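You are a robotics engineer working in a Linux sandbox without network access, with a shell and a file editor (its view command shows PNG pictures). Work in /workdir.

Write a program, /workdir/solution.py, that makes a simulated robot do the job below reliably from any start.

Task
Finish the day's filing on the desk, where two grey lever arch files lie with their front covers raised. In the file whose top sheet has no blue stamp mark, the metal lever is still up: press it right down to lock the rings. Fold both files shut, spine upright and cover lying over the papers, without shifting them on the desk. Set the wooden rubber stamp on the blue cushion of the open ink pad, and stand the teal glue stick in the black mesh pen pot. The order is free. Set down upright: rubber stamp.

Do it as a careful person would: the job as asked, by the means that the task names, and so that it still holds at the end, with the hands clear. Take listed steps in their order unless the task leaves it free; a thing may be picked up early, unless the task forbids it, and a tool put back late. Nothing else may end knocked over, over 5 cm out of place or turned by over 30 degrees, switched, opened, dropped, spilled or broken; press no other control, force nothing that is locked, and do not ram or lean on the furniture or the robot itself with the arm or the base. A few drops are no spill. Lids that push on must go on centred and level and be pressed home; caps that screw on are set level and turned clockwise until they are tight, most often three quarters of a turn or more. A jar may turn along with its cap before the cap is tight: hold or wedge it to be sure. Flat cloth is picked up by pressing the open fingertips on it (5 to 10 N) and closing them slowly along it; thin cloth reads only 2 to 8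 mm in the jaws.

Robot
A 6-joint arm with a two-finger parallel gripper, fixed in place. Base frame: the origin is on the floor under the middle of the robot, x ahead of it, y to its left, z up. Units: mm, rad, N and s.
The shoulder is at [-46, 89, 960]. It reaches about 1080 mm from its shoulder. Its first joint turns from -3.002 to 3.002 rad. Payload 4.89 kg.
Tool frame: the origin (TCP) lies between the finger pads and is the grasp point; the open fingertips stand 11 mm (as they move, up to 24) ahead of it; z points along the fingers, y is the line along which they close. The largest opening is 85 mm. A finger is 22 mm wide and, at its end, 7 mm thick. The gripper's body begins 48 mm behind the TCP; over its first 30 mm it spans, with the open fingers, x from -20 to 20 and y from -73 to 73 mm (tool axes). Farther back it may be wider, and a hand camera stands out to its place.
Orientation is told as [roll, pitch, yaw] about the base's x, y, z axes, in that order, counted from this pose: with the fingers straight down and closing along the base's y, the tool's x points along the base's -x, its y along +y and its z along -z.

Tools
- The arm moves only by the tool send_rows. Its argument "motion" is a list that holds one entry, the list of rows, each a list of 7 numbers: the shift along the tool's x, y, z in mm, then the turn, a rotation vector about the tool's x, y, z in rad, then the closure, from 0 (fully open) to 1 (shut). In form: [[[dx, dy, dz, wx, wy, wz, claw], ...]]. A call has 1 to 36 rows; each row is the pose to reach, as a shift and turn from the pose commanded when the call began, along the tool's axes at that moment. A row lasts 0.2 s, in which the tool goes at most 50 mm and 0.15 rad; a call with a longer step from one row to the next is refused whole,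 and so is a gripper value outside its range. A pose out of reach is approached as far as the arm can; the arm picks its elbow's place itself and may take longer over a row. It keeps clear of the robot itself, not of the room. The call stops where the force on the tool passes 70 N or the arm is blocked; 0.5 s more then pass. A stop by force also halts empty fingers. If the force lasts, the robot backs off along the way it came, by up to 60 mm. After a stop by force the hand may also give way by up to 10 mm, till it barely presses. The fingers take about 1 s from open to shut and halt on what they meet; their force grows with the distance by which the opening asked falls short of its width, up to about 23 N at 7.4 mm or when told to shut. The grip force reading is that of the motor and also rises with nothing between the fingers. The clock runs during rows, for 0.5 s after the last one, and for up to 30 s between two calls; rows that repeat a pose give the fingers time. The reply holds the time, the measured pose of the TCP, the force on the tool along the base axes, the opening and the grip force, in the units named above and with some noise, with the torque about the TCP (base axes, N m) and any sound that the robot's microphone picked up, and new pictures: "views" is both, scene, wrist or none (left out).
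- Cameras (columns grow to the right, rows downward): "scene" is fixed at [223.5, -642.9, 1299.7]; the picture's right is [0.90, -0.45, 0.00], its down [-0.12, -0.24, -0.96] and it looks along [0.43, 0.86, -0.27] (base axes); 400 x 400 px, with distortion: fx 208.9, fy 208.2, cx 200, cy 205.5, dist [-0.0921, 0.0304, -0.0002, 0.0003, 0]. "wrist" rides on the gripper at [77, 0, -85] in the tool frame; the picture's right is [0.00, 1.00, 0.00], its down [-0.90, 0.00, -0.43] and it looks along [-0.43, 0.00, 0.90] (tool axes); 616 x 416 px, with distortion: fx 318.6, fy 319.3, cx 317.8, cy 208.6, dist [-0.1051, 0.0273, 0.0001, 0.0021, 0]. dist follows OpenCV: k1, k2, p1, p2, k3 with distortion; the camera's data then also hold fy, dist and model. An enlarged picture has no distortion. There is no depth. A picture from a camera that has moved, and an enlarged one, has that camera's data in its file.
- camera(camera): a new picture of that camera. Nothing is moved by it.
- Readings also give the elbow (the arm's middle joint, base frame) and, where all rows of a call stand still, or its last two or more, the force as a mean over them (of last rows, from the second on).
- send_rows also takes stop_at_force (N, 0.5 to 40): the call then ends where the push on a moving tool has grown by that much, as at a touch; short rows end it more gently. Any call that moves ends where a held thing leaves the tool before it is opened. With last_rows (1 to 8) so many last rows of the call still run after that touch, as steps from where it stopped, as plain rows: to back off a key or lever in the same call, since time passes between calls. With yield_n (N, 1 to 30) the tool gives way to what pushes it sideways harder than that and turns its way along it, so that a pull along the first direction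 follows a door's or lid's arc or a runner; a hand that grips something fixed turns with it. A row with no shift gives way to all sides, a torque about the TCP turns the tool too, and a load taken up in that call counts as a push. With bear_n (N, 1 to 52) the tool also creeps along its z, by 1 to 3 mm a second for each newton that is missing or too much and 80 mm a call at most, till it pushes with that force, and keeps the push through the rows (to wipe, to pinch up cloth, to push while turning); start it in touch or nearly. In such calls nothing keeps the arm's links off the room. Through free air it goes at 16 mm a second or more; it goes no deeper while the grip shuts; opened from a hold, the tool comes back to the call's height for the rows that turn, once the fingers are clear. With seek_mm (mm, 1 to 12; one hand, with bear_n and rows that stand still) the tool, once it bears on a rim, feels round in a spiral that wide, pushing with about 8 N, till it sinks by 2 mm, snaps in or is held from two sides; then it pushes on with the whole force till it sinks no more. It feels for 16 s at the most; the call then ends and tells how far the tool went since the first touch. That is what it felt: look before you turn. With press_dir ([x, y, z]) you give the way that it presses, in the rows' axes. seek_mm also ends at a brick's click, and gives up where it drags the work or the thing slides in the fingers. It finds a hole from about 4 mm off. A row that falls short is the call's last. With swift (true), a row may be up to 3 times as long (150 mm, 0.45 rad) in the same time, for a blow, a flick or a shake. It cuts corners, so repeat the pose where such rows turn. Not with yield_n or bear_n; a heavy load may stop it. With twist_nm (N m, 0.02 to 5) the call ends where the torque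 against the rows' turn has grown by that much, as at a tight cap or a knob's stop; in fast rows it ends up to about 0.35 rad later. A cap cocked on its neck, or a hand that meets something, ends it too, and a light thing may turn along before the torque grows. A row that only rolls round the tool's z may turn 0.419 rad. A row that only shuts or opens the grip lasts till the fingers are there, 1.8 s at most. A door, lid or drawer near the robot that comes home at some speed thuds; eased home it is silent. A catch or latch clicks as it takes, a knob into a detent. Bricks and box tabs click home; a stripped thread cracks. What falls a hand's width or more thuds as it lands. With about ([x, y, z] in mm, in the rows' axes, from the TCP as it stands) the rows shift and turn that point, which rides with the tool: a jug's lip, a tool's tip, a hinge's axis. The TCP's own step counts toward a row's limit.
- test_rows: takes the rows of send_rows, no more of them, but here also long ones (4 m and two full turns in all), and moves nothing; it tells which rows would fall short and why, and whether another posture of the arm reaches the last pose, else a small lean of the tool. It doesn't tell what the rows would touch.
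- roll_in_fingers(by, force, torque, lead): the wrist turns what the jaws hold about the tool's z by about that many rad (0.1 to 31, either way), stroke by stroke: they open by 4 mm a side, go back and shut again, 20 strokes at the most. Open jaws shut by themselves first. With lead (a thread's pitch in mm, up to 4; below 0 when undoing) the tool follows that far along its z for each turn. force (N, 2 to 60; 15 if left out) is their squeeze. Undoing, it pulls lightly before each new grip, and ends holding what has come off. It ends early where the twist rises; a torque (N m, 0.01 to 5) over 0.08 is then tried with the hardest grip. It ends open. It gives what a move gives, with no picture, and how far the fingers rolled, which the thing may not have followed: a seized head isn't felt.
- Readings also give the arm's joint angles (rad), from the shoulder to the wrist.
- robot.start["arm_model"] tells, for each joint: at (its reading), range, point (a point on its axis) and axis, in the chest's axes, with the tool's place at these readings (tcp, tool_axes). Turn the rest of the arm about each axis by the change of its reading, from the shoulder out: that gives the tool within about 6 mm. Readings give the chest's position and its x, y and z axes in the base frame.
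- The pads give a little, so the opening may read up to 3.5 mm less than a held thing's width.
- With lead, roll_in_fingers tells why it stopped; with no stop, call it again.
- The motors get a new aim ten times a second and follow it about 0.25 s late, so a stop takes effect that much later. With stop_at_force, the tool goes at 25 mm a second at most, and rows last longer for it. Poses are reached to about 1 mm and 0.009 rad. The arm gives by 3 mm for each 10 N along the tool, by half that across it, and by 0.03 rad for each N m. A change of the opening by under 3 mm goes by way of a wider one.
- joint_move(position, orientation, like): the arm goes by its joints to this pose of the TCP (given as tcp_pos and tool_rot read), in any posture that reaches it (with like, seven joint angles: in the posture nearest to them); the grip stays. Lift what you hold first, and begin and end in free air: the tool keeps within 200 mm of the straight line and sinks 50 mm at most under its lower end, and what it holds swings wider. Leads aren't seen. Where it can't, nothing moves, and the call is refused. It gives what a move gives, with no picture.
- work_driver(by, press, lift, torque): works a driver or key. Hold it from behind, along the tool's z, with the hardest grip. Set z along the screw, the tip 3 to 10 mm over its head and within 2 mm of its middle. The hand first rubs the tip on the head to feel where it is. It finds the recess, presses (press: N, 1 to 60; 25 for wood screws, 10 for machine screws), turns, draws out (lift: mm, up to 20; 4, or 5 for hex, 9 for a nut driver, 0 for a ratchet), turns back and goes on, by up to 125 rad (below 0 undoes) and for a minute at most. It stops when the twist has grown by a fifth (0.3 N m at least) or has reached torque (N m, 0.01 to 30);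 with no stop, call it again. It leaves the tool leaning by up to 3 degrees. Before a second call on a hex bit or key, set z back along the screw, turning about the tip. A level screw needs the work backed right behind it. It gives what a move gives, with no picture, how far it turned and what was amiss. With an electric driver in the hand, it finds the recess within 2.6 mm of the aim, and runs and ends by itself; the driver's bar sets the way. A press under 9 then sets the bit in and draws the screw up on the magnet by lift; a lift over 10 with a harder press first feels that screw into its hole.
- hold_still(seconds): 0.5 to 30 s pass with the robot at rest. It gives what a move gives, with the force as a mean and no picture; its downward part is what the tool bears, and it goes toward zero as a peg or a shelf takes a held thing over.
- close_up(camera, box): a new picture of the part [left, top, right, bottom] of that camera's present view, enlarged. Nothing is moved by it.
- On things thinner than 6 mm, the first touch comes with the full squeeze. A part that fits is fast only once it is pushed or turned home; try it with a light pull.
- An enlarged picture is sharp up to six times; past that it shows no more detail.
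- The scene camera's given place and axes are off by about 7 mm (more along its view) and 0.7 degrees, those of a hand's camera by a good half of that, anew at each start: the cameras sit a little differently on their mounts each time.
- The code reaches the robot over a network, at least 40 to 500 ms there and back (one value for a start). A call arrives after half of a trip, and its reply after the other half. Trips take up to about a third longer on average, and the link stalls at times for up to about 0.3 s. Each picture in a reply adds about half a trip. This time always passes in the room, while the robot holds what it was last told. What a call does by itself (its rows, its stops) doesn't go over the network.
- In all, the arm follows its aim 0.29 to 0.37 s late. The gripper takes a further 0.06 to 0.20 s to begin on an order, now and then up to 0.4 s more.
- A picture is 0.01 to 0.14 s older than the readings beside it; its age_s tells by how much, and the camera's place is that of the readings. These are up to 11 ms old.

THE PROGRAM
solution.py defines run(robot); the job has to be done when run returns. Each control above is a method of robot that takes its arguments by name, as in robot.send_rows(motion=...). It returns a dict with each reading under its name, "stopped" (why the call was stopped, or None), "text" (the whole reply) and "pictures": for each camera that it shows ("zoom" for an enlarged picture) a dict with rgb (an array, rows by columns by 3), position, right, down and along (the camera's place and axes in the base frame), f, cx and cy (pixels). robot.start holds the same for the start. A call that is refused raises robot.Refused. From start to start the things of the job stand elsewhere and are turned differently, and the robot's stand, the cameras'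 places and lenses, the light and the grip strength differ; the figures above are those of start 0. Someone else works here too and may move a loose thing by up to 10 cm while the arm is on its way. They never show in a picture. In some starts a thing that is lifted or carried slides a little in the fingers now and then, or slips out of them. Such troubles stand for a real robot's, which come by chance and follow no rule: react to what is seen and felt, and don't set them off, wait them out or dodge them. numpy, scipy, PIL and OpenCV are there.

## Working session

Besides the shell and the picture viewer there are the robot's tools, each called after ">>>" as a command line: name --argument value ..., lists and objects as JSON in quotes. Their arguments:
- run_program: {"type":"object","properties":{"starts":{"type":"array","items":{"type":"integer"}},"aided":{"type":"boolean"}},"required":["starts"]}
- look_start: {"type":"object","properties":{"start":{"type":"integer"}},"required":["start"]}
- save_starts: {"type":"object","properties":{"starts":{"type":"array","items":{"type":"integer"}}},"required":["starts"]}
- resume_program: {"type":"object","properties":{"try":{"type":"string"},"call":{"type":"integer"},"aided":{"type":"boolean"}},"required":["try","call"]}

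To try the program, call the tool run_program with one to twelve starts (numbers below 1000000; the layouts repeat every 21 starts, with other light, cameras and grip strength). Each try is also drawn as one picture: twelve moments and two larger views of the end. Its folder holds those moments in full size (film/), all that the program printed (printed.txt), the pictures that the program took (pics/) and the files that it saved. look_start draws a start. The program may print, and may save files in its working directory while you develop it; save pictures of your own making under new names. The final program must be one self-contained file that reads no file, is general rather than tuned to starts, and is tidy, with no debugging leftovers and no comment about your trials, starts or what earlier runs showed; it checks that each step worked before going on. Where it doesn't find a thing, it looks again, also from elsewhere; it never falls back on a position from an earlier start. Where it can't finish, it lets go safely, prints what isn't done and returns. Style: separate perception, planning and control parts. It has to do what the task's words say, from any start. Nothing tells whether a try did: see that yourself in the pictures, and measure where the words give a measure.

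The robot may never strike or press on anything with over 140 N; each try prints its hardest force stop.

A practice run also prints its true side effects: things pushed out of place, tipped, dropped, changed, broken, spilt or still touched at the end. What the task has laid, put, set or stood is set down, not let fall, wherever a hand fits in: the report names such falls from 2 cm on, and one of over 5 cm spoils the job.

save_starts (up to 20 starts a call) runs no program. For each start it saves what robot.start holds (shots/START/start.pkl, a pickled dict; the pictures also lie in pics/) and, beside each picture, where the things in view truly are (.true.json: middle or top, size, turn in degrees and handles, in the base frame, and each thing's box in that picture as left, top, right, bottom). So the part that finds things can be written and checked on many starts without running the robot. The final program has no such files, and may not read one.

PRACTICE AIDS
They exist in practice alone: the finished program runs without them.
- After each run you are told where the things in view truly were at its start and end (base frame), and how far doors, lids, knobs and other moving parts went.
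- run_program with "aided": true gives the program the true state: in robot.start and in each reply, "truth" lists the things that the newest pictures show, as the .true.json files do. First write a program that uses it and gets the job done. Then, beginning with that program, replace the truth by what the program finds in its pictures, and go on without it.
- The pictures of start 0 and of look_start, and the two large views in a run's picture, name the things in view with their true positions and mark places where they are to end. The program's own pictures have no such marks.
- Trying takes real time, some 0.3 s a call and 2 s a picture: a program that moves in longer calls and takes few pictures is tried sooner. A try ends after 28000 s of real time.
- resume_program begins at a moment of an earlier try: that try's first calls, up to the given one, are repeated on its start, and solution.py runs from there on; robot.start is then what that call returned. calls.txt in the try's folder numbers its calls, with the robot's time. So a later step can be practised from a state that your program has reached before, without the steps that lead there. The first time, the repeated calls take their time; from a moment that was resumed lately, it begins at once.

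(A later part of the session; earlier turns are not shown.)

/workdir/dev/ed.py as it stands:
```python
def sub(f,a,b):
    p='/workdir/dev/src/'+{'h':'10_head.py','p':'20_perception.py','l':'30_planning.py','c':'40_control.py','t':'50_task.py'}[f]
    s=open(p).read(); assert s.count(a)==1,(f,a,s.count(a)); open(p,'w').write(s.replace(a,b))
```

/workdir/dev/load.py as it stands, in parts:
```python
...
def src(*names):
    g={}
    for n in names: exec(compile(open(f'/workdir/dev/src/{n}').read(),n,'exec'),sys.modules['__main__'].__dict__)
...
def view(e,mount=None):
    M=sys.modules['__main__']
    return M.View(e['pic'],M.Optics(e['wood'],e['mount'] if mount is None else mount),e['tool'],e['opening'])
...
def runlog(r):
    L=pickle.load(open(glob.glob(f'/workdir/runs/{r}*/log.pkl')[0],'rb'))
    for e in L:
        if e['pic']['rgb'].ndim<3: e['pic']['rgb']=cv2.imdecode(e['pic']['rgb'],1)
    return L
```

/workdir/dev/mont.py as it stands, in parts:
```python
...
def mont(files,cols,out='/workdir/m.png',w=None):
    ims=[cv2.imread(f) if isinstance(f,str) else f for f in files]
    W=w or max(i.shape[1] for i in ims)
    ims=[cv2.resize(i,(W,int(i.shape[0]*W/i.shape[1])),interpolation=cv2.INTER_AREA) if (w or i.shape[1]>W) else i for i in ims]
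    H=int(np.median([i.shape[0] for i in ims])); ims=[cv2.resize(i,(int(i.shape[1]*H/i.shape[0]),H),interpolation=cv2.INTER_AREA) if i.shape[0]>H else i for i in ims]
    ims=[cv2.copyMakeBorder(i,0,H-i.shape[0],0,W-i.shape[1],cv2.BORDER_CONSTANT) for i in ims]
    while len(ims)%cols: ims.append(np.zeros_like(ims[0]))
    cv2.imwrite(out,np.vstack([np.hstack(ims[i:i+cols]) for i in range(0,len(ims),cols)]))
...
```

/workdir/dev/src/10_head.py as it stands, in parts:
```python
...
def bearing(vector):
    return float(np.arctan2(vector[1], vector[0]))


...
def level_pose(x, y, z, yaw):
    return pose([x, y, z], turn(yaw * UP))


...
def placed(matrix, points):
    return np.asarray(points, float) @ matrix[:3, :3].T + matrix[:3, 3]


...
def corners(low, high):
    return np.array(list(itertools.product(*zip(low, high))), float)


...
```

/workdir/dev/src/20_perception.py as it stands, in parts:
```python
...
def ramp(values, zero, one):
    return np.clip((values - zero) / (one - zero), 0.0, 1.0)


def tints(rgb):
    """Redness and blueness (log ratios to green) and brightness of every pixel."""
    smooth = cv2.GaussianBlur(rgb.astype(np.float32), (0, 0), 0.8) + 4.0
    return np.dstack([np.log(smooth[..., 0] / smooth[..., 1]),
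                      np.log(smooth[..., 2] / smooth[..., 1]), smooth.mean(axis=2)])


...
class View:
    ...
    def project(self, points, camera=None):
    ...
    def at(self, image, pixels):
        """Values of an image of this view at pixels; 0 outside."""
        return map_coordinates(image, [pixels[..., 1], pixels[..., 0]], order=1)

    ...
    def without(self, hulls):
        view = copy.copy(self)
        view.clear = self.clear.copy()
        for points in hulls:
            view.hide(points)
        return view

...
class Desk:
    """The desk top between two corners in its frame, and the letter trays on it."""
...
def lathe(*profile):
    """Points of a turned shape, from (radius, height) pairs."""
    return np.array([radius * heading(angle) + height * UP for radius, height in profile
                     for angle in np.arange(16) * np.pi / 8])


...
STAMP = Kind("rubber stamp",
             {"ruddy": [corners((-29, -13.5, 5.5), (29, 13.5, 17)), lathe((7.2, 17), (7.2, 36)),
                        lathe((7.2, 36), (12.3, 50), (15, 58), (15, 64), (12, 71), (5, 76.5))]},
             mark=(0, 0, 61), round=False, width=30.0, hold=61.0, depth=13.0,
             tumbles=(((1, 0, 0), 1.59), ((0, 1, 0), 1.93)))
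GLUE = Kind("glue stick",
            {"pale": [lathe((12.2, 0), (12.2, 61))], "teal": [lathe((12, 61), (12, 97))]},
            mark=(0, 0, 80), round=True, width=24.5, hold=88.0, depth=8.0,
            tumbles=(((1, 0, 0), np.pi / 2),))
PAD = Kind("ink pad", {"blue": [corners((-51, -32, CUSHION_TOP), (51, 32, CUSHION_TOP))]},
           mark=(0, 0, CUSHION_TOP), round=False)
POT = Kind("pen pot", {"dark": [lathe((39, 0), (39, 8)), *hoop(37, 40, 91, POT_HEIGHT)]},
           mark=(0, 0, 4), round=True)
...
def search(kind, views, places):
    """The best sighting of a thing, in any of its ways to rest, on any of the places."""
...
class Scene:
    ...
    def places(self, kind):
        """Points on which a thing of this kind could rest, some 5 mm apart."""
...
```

```bash
cd /workdir; sed -n 100,135p runs/019_start57/trace.txt | cut -c1-220; sed -n 100,156p runs/019_start56/trace.txt | cut -c1-220; cat dev/t14.py; cat dev/t15.py
```

```text
[197 347s]    glue True q0.92 s1.0 d0.9 [ 552.7 -439.3  750. ] y0 t0 true [552.0, -439.0, 798.0] y-111.0 t0
[197 347s]    ink  True q0.95 s0.4 d0.0 [ 712.4 -723.6  750. ] y16 t0 true [713.0, -725.0, 764.0] y16.0 tNone
[197 347s]    pen  True q0.94 s1.2 d1.7 [ 578.4 -589.9  750. ] y0 t0 true [579.0, -590.0, 799.0] y-62.0 t0
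[197 347s]    search rubber stamp q0.45 s1.9 [ 467.2 -532.6  786.5] y-14 t111 true [431.0, -525.0, 766.0] y72.0 t89
[201 352s]    ink  True q0.99 s1.0 d1.0 [ 713.4 -724.   750. ] y16 t0 true [713.0, -725.0, 764.0] y16.0 tNone
[201 352s]  inspect rubber stamp
[205 356s]    rubb True q0.51 s1.9 d1.4 [ 467.3 -534.   786.5] y-15 t111 true [431.0, -525.0, 766.0] y72.0 t89
[205 356s]    glue True q0.91 s1.0 d0.0 [ 552.7 -439.3  750. ] y0 t0 true [552.0, -439.0, 798.0] y-111.0 t0
[205 356s]    ink  True q0.94 s1.0 d1.0 [ 712.4 -724.3  750. ] y16 t0 true [713.0, -725.0, 764.0] y16.0 tNone
[205 356s]    pen  True q0.93 s1.2 d0.5 [ 578.2 -589.5  750. ] y0 t0 true [579.0, -590.0, 799.0] y-62.0 t0
[205 356s]  pick_up rubber stamp
[211 369s]    rubb True q0.55 s1.8 d6.5 [ 461.  -535.3  786.5] y-18 t111 true [431.0, -525.0, 766.0] y72.0 t89
[211 369s]    glue True q0.86 s1.0 d5.2 [ 547.6 -440.1  750. ] y0 t0 true [552.0, -439.0, 798.0] y-111.0 t0
[211 369s]    ink  True q0.66 s0.9 d0.4 [ 712.2 -724.6  750. ] y16 t0 true [713.0, -725.0, 764.0] y16.0 tNone
[211 369s]    pen  True q0.98 s1.1 d3.3 [ 575.3 -587.9  750. ] y0 t0 true [579.0, -590.0, 799.0] y-62.0 t0
[213 373s]    rubb True q0.31 s2.1 d1.4 [ 461.3 -536.7  786.5] y-19 t111 true [431.0, -525.0, 766.0] y72.0 t89
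[213 373s]    pen  True q1.00 s1.0 d2.2 [ 573.7 -589.3  750. ] y0 t0 true [579.0, -590.0, 799.0] y-62.0 t0
[215 376s]    opening 30.8 tilt 58.0
[216 376s]    in hand q0.42 s2.0 hold[-7.2   0.07 18.12] turn[-0.47 -7.79  4.22] centre[ 426.76 -523.24  762.96] [ 463.5 -532.9  771.6] y-39 t103 true [431.0, -525.0, 766.0] y72.0 t89
[216 376s]    grip kept centre [ 427.22 -523.26  772.85] [ 462.5 -532.6  786.6] y-19 t111
[216 376s]    pen  True q1.00 s1.0 d0.3 [ 573.6 -589.6  750. ] y0 t0 true [579.0, -590.0, 799.0] y-62.0 t0
[217 378s]  INJECT move ink pad [-46.46  12.65   0.  ]
[217 378s]  carry rubber stamp 
[226 378s]   TROUBLE carry no clear way was found
[226 378s]  TROUBLE put_away no clear way was found
[226 378s] put_away rubber stamp
[226 378s]  carry rubber stamp 
[235 378s]   TROUBLE carry no clear way was found
[235 378s]  TROUBLE put_away no clear way was found
[235 378s] put_away rubber stamp
[235 378s]  carry rubber stamp 
[244 378s]   TROUBLE carry no clear way was found
[244 378s]  TROUBLE put_away no clear way was found
[244 378s] put_away rubber stamp
[244 378s]  carry rubber stamp 
[253 378s]   TROUBLE carry no clear way was found
[198 330s]    search rubber stamp q0.86 s1.9 [836.8  42.3 780.2] y117 t91 true [877.0, 62.0, 774.0] y118.0 t74
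[202 334s]    rubb True q0.91 s2.0 d1.2 [837.9  41.9 780.2] y118 t91 true [877.0, 62.0, 774.0] y118.0 t74
[202 334s]    ink  True q0.98 s0.8 d0.9 [918.   51.6 750. ] y-76 t0 true [917.0, 51.0, 764.0] y-75.0 tNone
[202 334s]    pen  True q0.93 s1.4 d0.9 [987.4 221.  750. ] y0 t0 true [987.0, 221.0, 799.0] y171.0 t0
[202 334s]  inspect rubber stamp
[206 337s]    rubb True q0.90 s2.0 d0.5 [838.2  41.5 780.2] y118 t91 true [877.0, 62.0, 774.0] y118.0 t74
[206 337s]    glue True q0.89 s1.0 d0.3 [693.4 235.4 750. ] y0 t0 true [692.0, 235.0, 798.0] y124.0 t0
[206 337s]    ink  True q0.97 s0.8 d0.7 [917.4  51.2 750. ] y-75 t0 true [917.0, 51.0, 764.0] y-75.0 tNone
[206 337s]    pen  True q0.97 s0.5 d1.5 [986.4 219.9 750. ] y0 t0 true [987.0, 221.0, 799.0] y171.0 t0
[206 337s]  pick_up rubber stamp
[211 343s]    rubb True q0.89 s2.0 d1.2 [839.1  42.4 780.2] y118 t91 true [877.0, 62.0, 774.0] y118.0 t74
[211 343s]    ink  True q0.98 s0.8 d1.2 [917.7  52.3 750. ] y-76 t0 true [917.0, 51.0, 764.0] y-75.0 tNone
[213 347s]    rubb True q0.77 s1.7 d0.1 [838.9  42.4 780.2] y118 t91 true [877.0, 62.0, 774.0] y118.0 t74
[213 347s]    ink  True q0.94 s0.5 d0.5 [918.2  52.4 750. ] y-76 t0 true [917.0, 51.0, 764.0] y-75.0 tNone
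[215 350s]    opening 31.3 tilt 1.0
[216 350s]    in hand q0.80 s1.8 hold[ 0.06 -0.15 18.37] turn[-1.69 -0.03 -2.23] centre[873.27  60.51 780.1 ] [838.9  42.2 779.7] y118 t89 true [877.0, 62.0, 774.0] y119.0 t74
[216 350s]    grip kept centre [873.36  60.72 779.48] [839.   42.4 780.2] y118 t91
[216 350s]    ink  True q0.96 s0.5 d0.0 [918.2  52.4 750. ] y-76 t0 true [917.0, 51.0, 764.0] y-75.0 tNone
[217 352s]  INJECT move ink pad [ 47.99 -15.84   0.  ]
[217 352s]  carry rubber stamp 
[221 355s]    in hand q0.73 s1.8 hold[ 0.29  0.16 17.05] turn[-1.15 -0.03  1.04] centre[814.41  58.16 797.29] [776.8  48.1 796.1] y105 t88 true [818.0, 59.0, 790.0] y105.0 t74
[221 355s]    grip kept centre [814.81  58.1  795.78] [777.1  48.  796.5] y105 t91
[225 358s]    in hand q0.74 s1.8 hold[ 0.22  0.23 16.67] turn[-1.24 -0.04  0.96] centre[784.06  48.15 797.13] [746.4  38.  795.9] y105 t88 true [788.0, 49.0, 790.0] y105.0 t74
[225 358s]    grip kept centre [784.41  48.   795.28] [746.7  37.9 796. ] y105 t91
[229 361s]    in hand q0.74 s1.8 hold[ 0.14 -0.08 17.34] turn[-1.23 -0.05 -0.18] centre[774.22  33.03 797.17] [736.6  22.9 795.9] y105 t88 true [778.0, 34.0, 790.0] y105.0 t74
[229 361s]    grip kept centre [774.42  33.16 795.98] [736.8  23.1 796.7] y105 t91
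[229 361s]   set_down rubber stamp  
[232 367s]     stop: stopped in row 11: the force on the tool changed by as much  [795.9  39.  784.7] [0.3, -0.1, 1.0]
[235 372s]  inspect ink pad
[239 376s]    ink  False q-0.43 s1.0 d0.0 [966.2  36.6 750. ] y-76 t0 true [917.0, 51.0, 764.0] y-75.0 tNone
[239 376s]    pen  True q0.89 s1.5 d2.3 [988.3 221.2 750. ] y0 t0 true [987.0, 221.0, 799.0] y171.0 t0
[243 380s]    rubb True q0.96 s1.2 d2.1 [738.4  24.  766.2] y105 t91 true [777.0, 34.0, 766.0] y105.0 t89
[243 380s]    glue True q0.49 s0.3 d0.0 [693.4 235.4 750. ] y0 t0 true [692.0, 235.0, 798.0] y124.0 t0
[243 380s]    ink  False q-0.48 s1.0 d0.0 [966.2  36.6 750. ] y-76 t0 true [917.0, 51.0, 764.0] y-75.0 tNone
[243 380s]    pen  True q0.92 s1.3 d1.8 [986.9 220.  750. ] y0 t0 true [987.0, 221.0, 799.0] y171.0 t0
[247 385s]    rubb True q0.95 s1.3 d2.6 [740.3  22.2 766.2] y106 t91 true [777.0, 34.0, 766.0] y105.0 t89
[247 385s]    ink  False q-0.45 s1.0 d0.0 [966.2  36.6 750. ] y-76 t0 true [917.0, 51.0, 764.0] y-75.0 tNone
[247 385s]    pen  True q0.90 s1.3 d2.5 [989.2 221.  750. ] y0 t0 true [987.0, 221.0, 799.0] y171.0 t0
[247 385s]    search ink pad q0.99 s1.0 [917.5  51.8 750. ] y104 t0 true [917.0, 51.0, 764.0] y-75.0 tNone
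[251 390s]    rubb True q0.90 s1.5 d2.7 [739.   24.6 766.2] y105 t91 true [777.0, 34.0, 766.0] y105.0 t89
[251 390s]    ink  True q0.99 s1.0 d0.4 [917.2  51.5 750. ] y-75 t0 true [917.0, 51.0, 764.0] y-75.0 tNone
[251 390s]    pen  True q0.92 s1.3 d1.4 [988.1 220.1 750. ] y0 t0 true [987.0, 221.0, 799.0] y171.0 t0
[251 390s]  inspect rubber stamp
[255 394s]    rubb True q0.97 s1.9 d1.9 [738.4  22.7 766.2] y106 t91 true [777.0, 34.0, 766.0] y105.0 t89
[255 394s]    glue True q0.90 s1.0 d0.6 [693.2 234.8 750. ] y0 t0 true [692.0, 235.0, 798.0] y124.0 t0
[255 394s]    ink  True q0.98 s1.0 d0.5 [917.3  51.  750. ] y-75 t0 true [917.0, 51.0, 764.0] y-75.0 tNone
[255 394s]  pick_up rubber stamp
[260 399s]    rubb True q0.95 s1.9 d2.8 [741.1  23.6 766.2] y106 t91 true [777.0, 34.0, 766.0] y105.0 t89
[260 399s]    ink  True q0.98 s0.9 d1.6 [918.6  51.9 750. ] y-76 t0 true [917.0, 51.0, 764.0] y-75.0 tNone
[262 403s]    rubb False q-1.00 s1.7 d0.0 [741.1  23.6 766.2] y106 t91 true [784.0, -52.0, 766.0] y105.0 t89
[262 403s]   TROUBLE pick_up something has been moved
[262 403s]  TROUBLE put_away something has been moved
[264 406s] put_away rubber stamp
[264 406s]  inspect ink pad
[268 410s]    rubb False q-1.00 s1.9 d0.0 [741.1  23.6 766.2] y106 t91 true [784.0, -52.0, 766.0] y105.0 t89
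[268 410s]    glue True q0.85 s1.0 d0.9 [692.4 235.1 750. ] y0 t0 true [692.0, 235.0, 798.0] y124.0 t0
[268 410s]    ink  True q0.98 s1.0 d2.0 [916.7  51.2 750. ] y-75 t0 true [917.0, 51.0, 764.0] y-75.0 tNone
from load import *
src('10_head.py','20_perception.py')
ims=[]
for r,calls in (('019_start57',(193,197,216,276)),('019_start58',(191,195,214,273)),('019_start56',(198,216,272))):
    L=runlog(r)
    for e in L:
        if e['call'] not in calls: continue
        v=view(e); t=e['truth'][STAMP.name]; c=v.project(np.array(t['centre'],float)); R=60 if not e['held'] else 100
        o=np.clip(np.round(c-R).astype(int),0,[616-2*R,416-2*R]); cr=np.s_[o[1]:o[1]+2*R,o[0]:o[0]+2*R]; z=120/R
        a=cv2.resize(cv2.convertScaleAbs(bgr(e)[cr],alpha=1.4),None,fx=z,fy=z,interpolation=cv2.INTER_CUBIC)
        b=cv2.resize(cv2.cvtColor((v.colours['ruddy'][cr]*255).astype(np.uint8),cv2.COLOR_GRAY2BGR),None,fx=z,fy=z)
        ims.append(np.hstack([a,b]))
mont(ims,4)
from load import *
src('10_head.py','20_perception.py')
np.set_printoptions(precision=2,suppress=True,linewidth=200)
for r,call in (('019_start58',273),('019_start57',276),('019_start57',216)):
    e=[e for e in runlog(r) if e['call']==call][0]; T=tints(e['pic']['rgb'])-e['wood']*[1,1,0]
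    t=e['truth'][STAMP.name]; v=view(e); c=np.round(v.project(np.array(t['centre'],float))).astype(int)
    print(r,[T[c[1]+d,c[0]] for d in (-45,-20,0,20,40)])
for r in ('016_start1','016_start6','018_start45','019_start58'):
    X=[]
    for e in runlog(r)[:25]:
        v=view(e); T=tints(e['pic']['rgb'])-e['wood']*[1,1,0]; m=cv2.erode((v.colours['orange']*v.clear>.1).astype(np.uint8),np.ones((7,7)))>0; X.append(T[m])
    X=np.vstack(X); print(r,len(X),np.percentile(X[:,:2],[5,25,50,75,95],axis=0).T)
```

```bash
cd /workdir/dev; python3 t14.py; cat t10.py; cat mont.py
```

```text
from load import *
src('10_head.py','20_perception.py')
np.set_printoptions(precision=2,suppress=True,linewidth=200)
import os
K={k.name:k for k in (STAMP,GLUE,PAD,POT)}
for r in sys.argv[1:]:
    L=runlog(r)[:60]; R={k:[] for k in K.values()}
    for e in L:
        if not e['things']: continue
        v=view(e); sc=Scene(None,[]); sc.things={K[n]:f for n,f in e['things'].items()}
        for k in sc.things:
            if k.name==e['held']: continue
            F=trueframe(e,k)
            if F is None or e['truth'].get(k.name,{}).get('tilt',0)>20: continue
            if k is PAD: F=pose(F[:3,3],sc.things[k][:3,:3])
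            u=sc.cleared(k,[v]); a,seen,whole=overlap(k,F,u[0])
            if seen<max(.25*whole,150): continue
            s=refit(k,u,F); R[k].append((s.quality,k.travel(F,s.frame) if s.shown>.5 else 0))
    print(r,*[f"{k.name[:4]} q{np.min(x,0)[0]:.2f}/{np.median(x,0)[0]:.2f} d{np.median(x,0)[1]:.1f}/{np.max(x,0)[1]:.1f} |" for k,x in R.items() if x])
import sys,cv2,numpy as np
def mont(files,cols,out='/workdir/m.png',w=None):
    ims=[cv2.imread(f) if isinstance(f,str) else f for f in files]
    W=w or max(i.shape[1] for i in ims)
    ims=[cv2.resize(i,(W,int(i.shape[0]*W/i.shape[1])),interpolation=cv2.INTER_AREA) if (w or i.shape[1]>W) else i for i in ims]
    H=int(np.median([i.shape[0] for i in ims])); ims=[cv2.resize(i,(int(i.shape[1]*H/i.shape[0]),H),interpolation=cv2.INTER_AREA) if i.shape[0]>H else i for i in ims]
    ims=[cv2.copyMakeBorder(i,0,H-i.shape[0],0,W-i.shape[1],cv2.BORDER_CONSTANT) for i in ims]
    while len(ims)%cols: ims.append(np.zeros_like(ims[0]))
    cv2.imwrite(out,np.vstack([np.hstack(ims[i:i+cols]) for i in range(0,len(ims),cols)]))
if __name__=='__main__':
    mont(sys.argv[3:],int(sys.argv[1]),w=int(sys.argv[2]))
```

View /workdir/m.png

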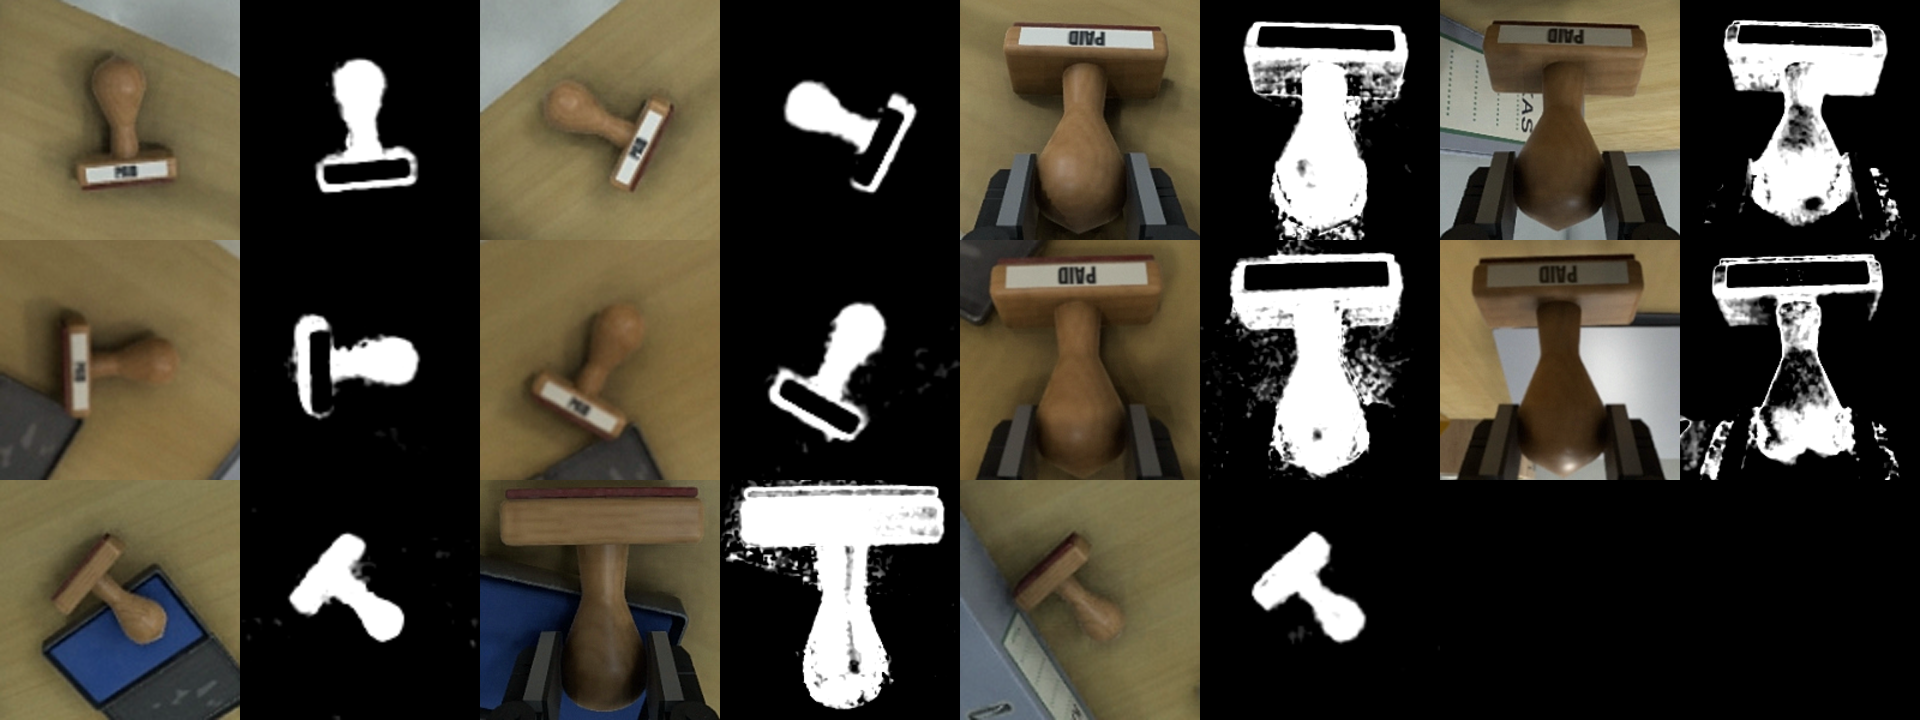

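```bash
cd /workdir/dev; cat > t16.py <<'E'
from load import *
src('10_head.py','20_perception.py')
import os
H={k:np.zeros((150,200)) for k in ('stamp','held','rest','body')}
def add(k,T):
    H[k]+=np.histogram2d(T[:,0],T[:,1],(150,200),((-.3,.45),(-1,1)))[0]
for d in sorted(glob.glob('/workdir/runs/01[6-9]*/log.pkl')):
    for e in runlog(d.split('/')[-2])[8::2]:
        if STAMP.name not in e['things'] or STAMP.name not in e['truth']: continue
        F=e['things'][STAMP.name]; t=e['truth'][STAMP.name]
        if np.linalg.norm(placed(F,[0,0,39])-t['centre'])>5: continue
        v=view(e); T=tints(e['pic']['rgb'])-e['wood']*[1,1,0]
        u=v.without([placed(F,p) for p in STAMP.pieces['ruddy']]); m=((v.clear-u.clear)>0).astype(np.uint8)
        add('held' if e['held']==STAMP.name else 'stamp',T[cv2.erode(m,np.ones((7,7)))>0]); add('rest',T[(cv2.dilate(m,np.ones((25,25)))==0)&(v.clear>0)][::3])
        if GLUE.name in e['things']:
            F=e['things'][GLUE.name]; t=e['truth'][GLUE.name]
            if np.linalg.norm(placed(F,[0,0,48.5])-t['centre'])<5 and np.linalg.norm(F[:2,3]-e['things'][POT.name][:2,3])>50:
                u=v.without([placed(F,lathe((12,2),(12,58)))]); w=v.without([placed(F,lathe((14,58),(14,100)))]); m=((v.clear-u.clear)*w.clear>0).astype(np.uint8); add('body',T[cv2.erode(m,np.ones((5,5)))>0])
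ims=[]
for k,h in H.items():
    a=np.log1p(h); im=cv2.resize(cv2.applyColorMap((a/a.max()*255).astype(np.uint8),cv2.COLORMAP_JET)[::-1],None,fx=3,fy=3,interpolation=cv2.INTER_NEAREST)
    for b in np.arange(-1,1.01,.2): x=int((b+1)*300); cv2.line(im,(x,0),(x,450),(255,255,255),1); cv2.putText(im,f'{b:.1f}',(x+2,445),0,.4,(255,255,255))
    for r in np.arange(-.3,.45,.1): y=int((.45-r)*600); cv2.line(im,(0,y),(600,y),(255,255,255),1); cv2.putText(im,f'{r:.1f}',(2,y-2),0,.4,(255,255,255))
    cv2.putText(im,k,(450,25),0,.8,(255,255,255),2); ims.append(im)
mont(ims,2)
E
time python3 t16.py
```

```text
Traceback (most recent call last):
  File "/workdir/dev/t16.py", line 17, in <module>
    if np.linalg.norm(placed(F,[0,0,48.5])-t['centre'])<5 and np.linalg.norm(F[:2,3]-e['things'][POT.name][:2,3])>50:
                                                                                     ~~~~~~~~~~~^^^^^^^^^^
KeyError: 'pen pot'

real	0m2.252s
user	0m2.283s
sys	0m0.147s
```

View /workdir/m.png

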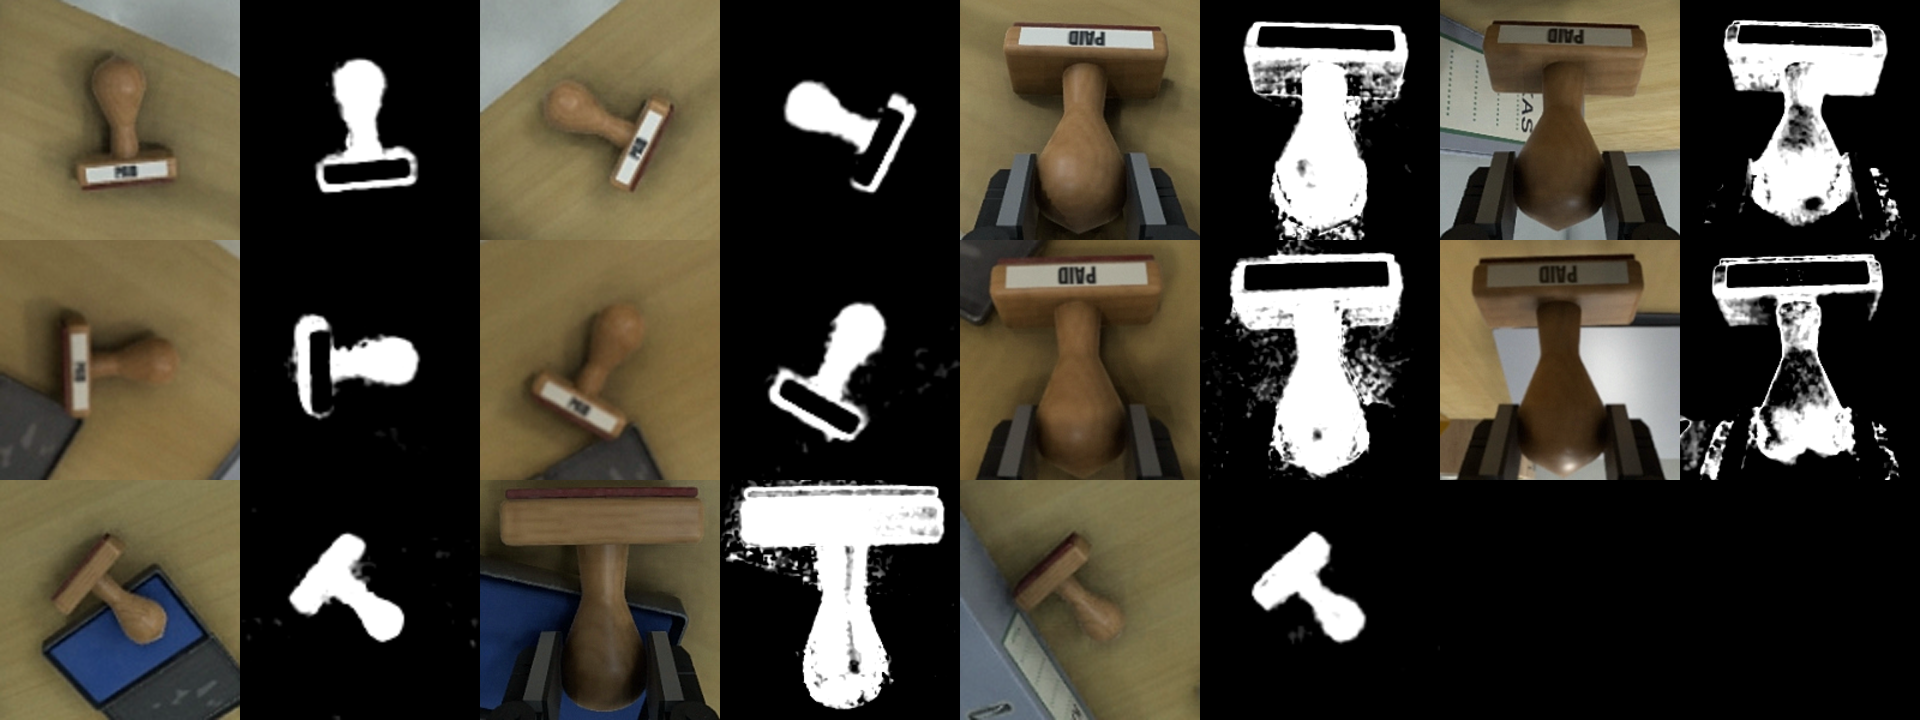

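```bash
cd /workdir/dev; sed -i "s/if GLUE.name in e\['things'\]:/if GLUE.name in e['things'] and POT.name in e['things']:/" t16.py; time python3 t16.py
```

```text
real	0m11.797s
user	0m11.537s
sys	0m0.427s
```

View /workdir/m.png

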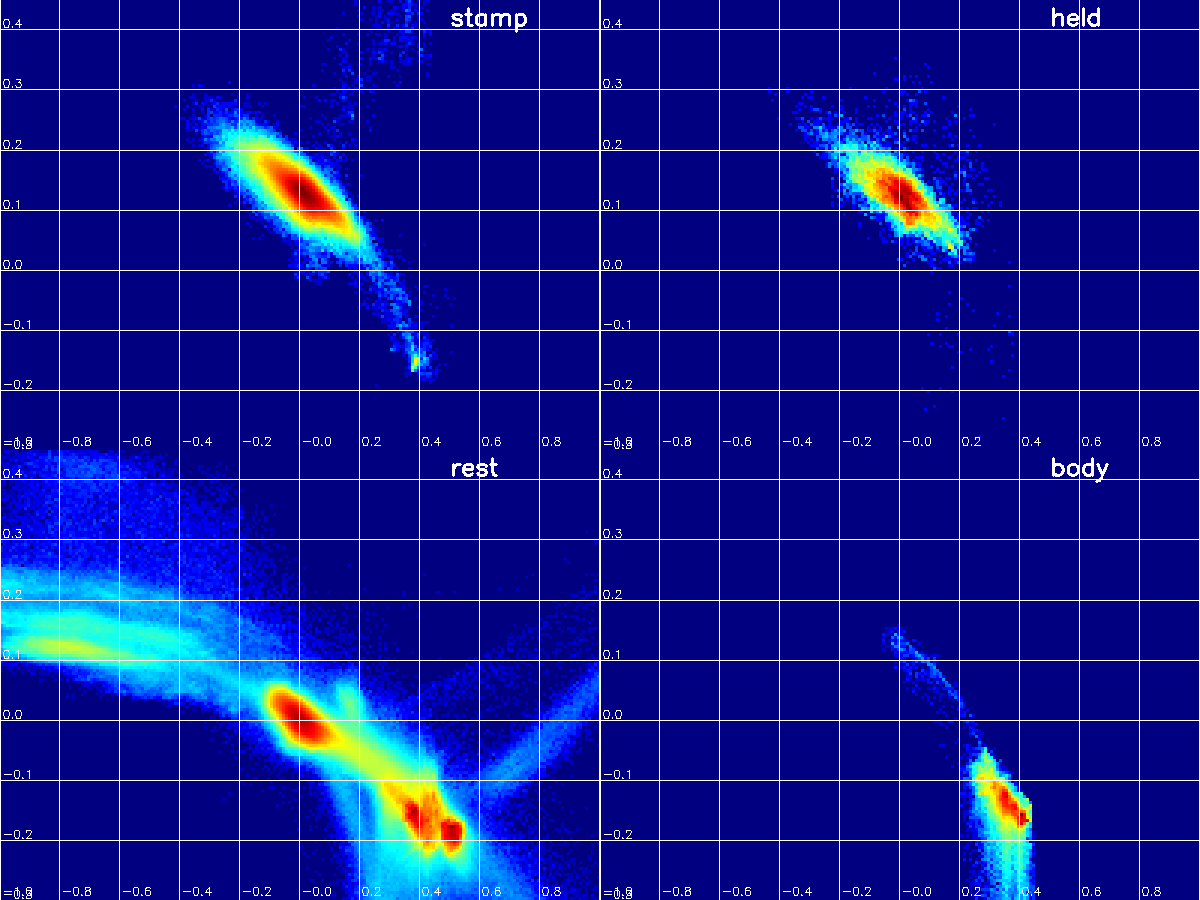

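```bash
cd /workdir/dev; python3 t10.py 016_start1 016_start6 017_start0 017_start12 018_start45 018_start49 018_start52 > /tmp/before.txt &
cat > t17.py <<'E'
from load import *
src('10_head.py','20_perception.py')
np.set_printoptions(precision=1,suppress=True,linewidth=200)
K={k.name:k for k in (STAMP,GLUE,PAD,POT)}
for r in sys.argv[1:]:
    L=runlog(r); seen=[]
    for a,b in zip(L,L[1:]):
        for k,h in ((STAMP,39),(GLUE,48.5)):
            t=b['truth'].get(k.name); t0=a['truth'].get(k.name)
            if not t or not t0 or a['held'] or b['held'] or t.get('tilt',0)<30 or np.linalg.norm(np.subtract(t['centre'],t0['centre']))>3: continue
            c=np.array(t['centre'],float); va,vb=view(a),view(b)
            if min(v.at(v.clear,v.project(c[None]))[0] for v in (va,vb))<.9: continue
            if sum(np.linalg.norm(c-s)<5 for s in seen)>1: continue
            seen.append(c)
            sc=Scene(Desk(level_pose(*c[:2],750,0),np.array([-200,-200]),np.array([200,200]),[]),[]); sc.things={K[n]:f for n,f in b['things'].items() if n!=k.name}
            s=search(k,[va,vb],sc.places(k)); F=s.frame
            print(r[4:],b['call'],k.name[:4],f'q{s.quality:.2f} err',placed(F,[0,0,h])-c,f"y{np.degrees(bearing(F[:3,0])):.0f} t{np.degrees(np.arccos(F[2,2])):.0f} true y{t['yaw']} t{t['tilt']}")
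E
wait; python3 - <<'E'
from ed import sub
sub('p','''        light = light / usual
''','''        light = light / usual
        grey = ramp(blue, 0.1, 0.3) * ramp(blue, 0.75, 0.6)
        ruddy = ramp(red + 0.35 * blue, 0.035, 0.09) * ramp(red, 0.02, 0.07) * ramp(blue, 0.45, 0.3)
''')
sub('p','''            "ruddy": ramp(red, 0.03, 0.09) * ramp(blue, -0.3, -0.15) * ramp(blue, 0.45, 0.3),
''','''            "ruddy": np.maximum(ruddy, 0.5 * grey),     # grey may be the stamp's label
''')
sub('p','''            "pale": 0.5 * ramp(blue, 0.1, 0.3),     # shared with the files, so it proves nothing
''','''            "pale": grey * (0.35 + 0.3 * ramp(light, 0.5, 1.2)),    # shared with the files
''')
E
(python3 t10.py 016_start1 016_start6 017_start0 017_start12 018_start45 018_start49 018_start52 > /tmp/after.txt &  python3 t17.py 019_start53 019_start56 019_start57 019_start58; wait); cat /tmp/before.txt; echo; cat /tmp/after.txt
```

```text
start53 317 glue q1.21 err [ 3.4 -2.4 -8.8] y-122 t90 true y-137.0 t80
start53 321 glue q2.00 err [ 1.7 -1.4 -8.8] y-122 t90 true y-137.0 t80
start56 198 rubb q0.90 err [-6.  -2.   5.5] y117 t91 true y118.0 t74
start56 202 rubb q0.92 err [-4.7 -1.5  5.5] y117 t91 true y118.0 t74
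start56 247 rubb q0.95 err [ 0.2 -0.4 -0.5] y107 t91 true y105.0 t89
start56 251 rubb q0.64 err [-4.5 -3.   6.8] y21 t111 true y105.0 t89
start56 268 rubb q0.95 err [ 1.4  1.  -0.5] y104 t91 true y105.0 t89
start56 272 rubb q0.95 err [-1.6 -0.3 -0.5] y105 t91 true y105.0 t89
start56 394 glue q1.34 err [ 1.4  0.7 -0.8] y-44 t90 true y136.0 t90
start56 407 glue q1.11 err [ 3.2  3.3 -0.8] y-44 t90 true y136.0 t90
start57 197 rubb q0.66 err [ 4.2 -1.2 -0.5] y-108 t91 true y72.0 t89
start57 211 rubb q0.75 err [ 0.4 -0.4 -0.5] y-108 t91 true y72.0 t89
start57 371 glue q1.00 err [ 3.4 -2.8 -0.8] y41 t90 true y-138.0 t90
start57 375 glue q1.15 err [ 1.8 -1.3 -0.8] y41 t90 true y-138.0 t90
start58 195 rubb q0.68 err [ 4.2 -4.9 -0.5] y-146 t91 true y35.0 t89
start58 199 rubb q0.68 err [ 4.4 -4.5 -0.5] y-146 t91 true y35.0 t89
start58 355 glue q1.32 err [ 0.  -0.2 -0.8] y-44 t90 true y-44.0 t90
start58 369 glue q1.20 err [-1.8 -1.1 -0.8] y-43 t90 true y-44.0 t90
start58 415 glue q1.20 err [-0.1  0.9  0.2] y89 t90 true y90.0 t90
start58 417 glue q1.25 err [-0.2  0.7  0.2] y89 t90 true y90.0 t90
016_start1 rubb q0.83/0.90 d1.4/2.3 | glue q0.59/0.80 d1.6/2.5 | ink  q0.16/0.80 d1.2/1.4 | pen  q0.61/0.84 d1.1/6.5 |
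016_start6 rubb q0.72/0.85 d0.5/2.3 | glue q0.77/0.97 d0.7/1.7 | ink  q0.14/0.85 d1.2/1.4 | pen  q0.82/0.85 d1.6/3.1 |
017_start0 rubb q0.56/0.86 d2.0/3.4 | glue q0.73/0.92 d1.3/2.6 | ink  q0.17/0.91 d2.6/3.1 | pen  q0.86/0.91 d1.3/2.4 |
017_start12 rubb q0.95/0.98 d0.6/1.2 | glue q0.88/0.92 d0.6/1.0 | ink  q0.90/0.93 d3.0/4.1 | pen  q0.88/0.93 d1.1/2.2 |
018_start45 rubb q0.74/0.93 d1.4/2.5 | glue q0.71/0.95 d1.0/1.7 | ink  q0.25/0.94 d1.2/2.5 | pen  q0.81/0.94 d1.1/1.8 |
018_start49 rubb q0.73/0.93 d1.9/2.4 | glue q0.64/0.85 d2.3/2.9 | ink  q0.28/0.93 d1.9/2.6 | pen  q0.79/0.84 d1.5/2.2 |
018_start52 rubb q0.71/0.90 d1.2/1.8 | glue q0.85/0.98 d1.4/2.5 | ink  q0.26/0.92 d1.9/2.6 | pen  q0.82/0.95 d1.5/3.9 |

016_start1 rubb q0.88/0.95 d1.5/1.8 | glue q0.43/0.69 d1.5/2.6 | ink  q0.16/0.80 d1.2/1.4 | pen  q0.61/0.84 d1.1/6.5 |
016_start6 rubb q0.76/0.95 d0.6/2.2 | glue q0.61/0.96 d0.7/1.7 | ink  q0.14/0.85 d1.2/1.4 | pen  q0.82/0.85 d1.6/3.1 |
017_start0 rubb q0.74/0.93 d2.1/2.9 | glue q0.63/0.90 d1.3/2.5 | ink  q0.17/0.91 d2.6/3.1 | pen  q0.86/0.91 d1.3/2.4 |
017_start12 rubb q0.98/0.99 d0.6/1.1 | glue q0.95/1.03 d0.6/1.0 | ink  q0.90/0.93 d3.0/4.1 | pen  q0.88/0.93 d1.1/2.2 |
018_start45 rubb q0.79/0.97 d1.8/2.9 | glue q0.62/0.86 d1.1/1.8 | ink  q0.25/0.94 d1.2/2.5 | pen  q0.81/0.94 d1.1/1.8 |
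018_start49 rubb q0.89/0.97 d1.9/2.5 | glue q0.51/0.81 d2.3/2.9 | ink  q0.28/0.93 d1.9/2.6 | pen  q0.79/0.84 d1.5/2.2 |
018_start52 rubb q0.86/0.96 d1.3/2.0 | glue q0.63/0.99 d1.4/2.1 | ink  q0.26/0.92 d1.9/2.6 | pen  q0.82/0.95 d1.5/3.9 |
```

```bash
cd /workdir/dev; python3 - <<'E'
from ed import sub
sub('p','(0.35 + 0.3 * ramp(light, 0.5, 1.2)),    #','(0.4 + 0.25 * ramp(light, 0.5, 1.2)),    #')
sub('p','corners((-29, -13.5, 5.5), (29, 13.5, 17))','corners((-30, -14.5, 1), (30, 14.5, 18))')
E
(python3 t10.py 016_start1 016_start6 017_start0 017_start12 018_start45 018_start49 018_start52 > /tmp/after.txt &  python3 t17.py 019_start53 019_start56 019_start57 019_start58; wait); cut -c1-75 /tmp/after.txt; python3 -c "
from load import *
src('10_head.py','20_perception.py'); print([r[2,3] for r in STAMP.rests], [placed(r,STAMP.mark)[2] for r in STAMP.rests])"
```

```text
start53 317 glue q1.22 err [ 3.2 -2.5 -8.8] y-123 t90 true y-137.0 t80
start53 321 glue q2.04 err [ 1.7 -1.6 -8.8] y-122 t90 true y-137.0 t80
start56 198 rubb q0.74 err [-2.6 -0.4  5.5] y117 t91 true y118.0 t74
start56 202 rubb q0.76 err [-1.5 -0.1  5.5] y117 t91 true y118.0 t74
start56 247 rubb q0.93 err [-0.2 -0.3 -0.5] y106 t91 true y105.0 t89
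start56 251 rubb q0.79 err [ 1.2 -0.5  6.8] y-161 t111 true y105.0 t89
start56 268 rubb q0.88 err [ 1.7  0.6 -0.5] y105 t91 true y105.0 t89
start56 272 rubb q0.90 err [-0.5  0.1 -0.5] y105 t91 true y105.0 t89
start56 394 glue q1.35 err [ 1.3  0.7 -0.8] y-44 t90 true y136.0 t90
start56 407 glue q1.11 err [ 3.2  3.3 -0.8] y-44 t90 true y136.0 t90
start57 197 rubb q0.55 err [0.  1.7 6.8] y-13 t111 true y72.0 t89
start57 211 rubb q0.68 err [-0.6 -0.1 -0.5] y-108 t91 true y72.0 t89
start57 371 glue q1.02 err [ 3.2 -2.7 -0.8] y41 t90 true y-138.0 t90
start57 375 glue q1.17 err [ 1.8 -1.4 -0.8] y41 t90 true y-138.0 t90
start58 195 rubb q0.55 err [-1.4 -0.6  6.8] y-63 t111 true y35.0 t89
start58 199 rubb q0.49 err [ 4.7 -9.4  6.8] y121 t111 true y35.0 t89
start58 355 glue q1.33 err [ 0.2  0.  -0.8] y-44 t90 true y-44.0 t90
start58 369 glue q1.22 err [-1.8 -1.1 -0.8] y-43 t90 true y-44.0 t90
start58 415 glue q1.21 err [-0.   0.8  0.2] y89 t90 true y90.0 t90
start58 417 glue q1.26 err [-0.2  0.6  0.2] y89 t90 true y90.0 t90
016_start1 rubb q0.69/0.82 d2.1/4.7 | glue q0.51/0.75 d1.5/2.6 | ink  q0.16
016_start6 rubb q0.71/0.86 d0.8/1.9 | glue q0.69/0.96 d0.7/1.7 | ink  q0.14
017_start0 rubb q0.60/0.85 d2.7/3.7 | glue q0.70/0.92 d1.3/2.5 | ink  q0.17
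017_start12 rubb q0.89/0.94 d1.1/1.7 | glue q0.96/1.03 d0.6/1.1 | ink  q0.9
018_start45 rubb q0.73/0.88 d1.8/3.5 | glue q0.69/0.89 d1.0/1.7 | ink  q0.2
018_start49 rubb q0.75/0.89 d2.7/2.9 | glue q0.59/0.86 d2.3/2.9 | ink  q0.2
018_start52 rubb q0.73/0.87 d0.8/3.7 | glue q0.71/1.01 d1.4/2.3 | ink  q0.2
[np.float64(0.0), np.float64(16.22619377272269), np.float64(36.54050166896602)] [np.float64(61.0), np.float64(15.05484170571944), np.float64(15.097242310567474)]
```

```bash
cd /workdir/dev; python3 - <<'E'
from ed import sub
sub('p','corners((-30, -14.5, 1), (30, 14.5, 18))','corners((-29, -13.5, 5), (29, 13.5, 17))')
sub('p','''np.maximum(ruddy, 0.5 * grey),     # grey may be the stamp's label''','''np.maximum(ruddy, grey * binary_fill_holes(ruddy > 0.2)),  # with the label''')
sub('h','import gaussian_filter1d,','import binary_fill_holes, gaussian_filter1d,')
E
(python3 t10.py 016_start1 016_start6 017_start0 017_start12 018_start45 018_start49 018_start52 > /tmp/after.txt &  python3 t17.py 019_start53 019_start56 019_start57 019_start58 | grep rubb; wait); cut -c1-75 /tmp/after.txt; python3 t14.py
```

```text
start56 198 rubb q0.87 err [-5.7 -1.5  5.5] y117 t91 true y118.0 t74
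start56 202 rubb q0.90 err [-4.2 -1.5  5.5] y117 t91 true y118.0 t74
start56 247 rubb q0.94 err [ 0.4 -0.4 -0.5] y107 t91 true y105.0 t89
start56 251 rubb q0.95 err [ 0.4  0.  -0.5] y106 t91 true y105.0 t89
start56 268 rubb q0.95 err [ 1.2  1.  -0.5] y104 t91 true y105.0 t89
start56 272 rubb q0.96 err [-1.6 -0.3 -0.5] y105 t91 true y105.0 t89
start57 197 rubb q0.69 err [ 5.  -1.3 -0.5] y-108 t91 true y72.0 t89
start57 211 rubb q0.94 err [ 0.5 -0.5 -0.5] y-108 t91 true y72.0 t89
start58 195 rubb q0.73 err [ 4.1 -4.7 -0.5] y-146 t91 true y35.0 t89
start58 199 rubb q0.67 err [ 4.4 -4.7 -0.5] y-146 t91 true y35.0 t89
016_start1 rubb q0.88/0.94 d1.3/1.7 | glue q0.51/0.75 d1.5/2.6 | ink  q0.16
016_start6 rubb q0.82/0.94 d0.6/2.3 | glue q0.69/0.96 d0.7/1.7 | ink  q0.14
017_start0 rubb q0.66/0.93 d2.0/3.4 | glue q0.70/0.92 d1.3/2.5 | ink  q0.17
017_start12 rubb q0.97/0.99 d0.5/1.1 | glue q0.96/1.03 d0.6/1.1 | ink  q0.9
018_start45 rubb q0.85/0.96 d1.5/2.5 | glue q0.69/0.89 d1.0/1.7 | ink  q0.2
018_start49 rubb q0.87/0.97 d1.9/2.4 | glue q0.59/0.86 d2.3/2.9 | ink  q0.2
018_start52 rubb q0.83/0.95 d1.1/1.8 | glue q0.71/1.01 d1.4/2.3 | ink  q0.2
```

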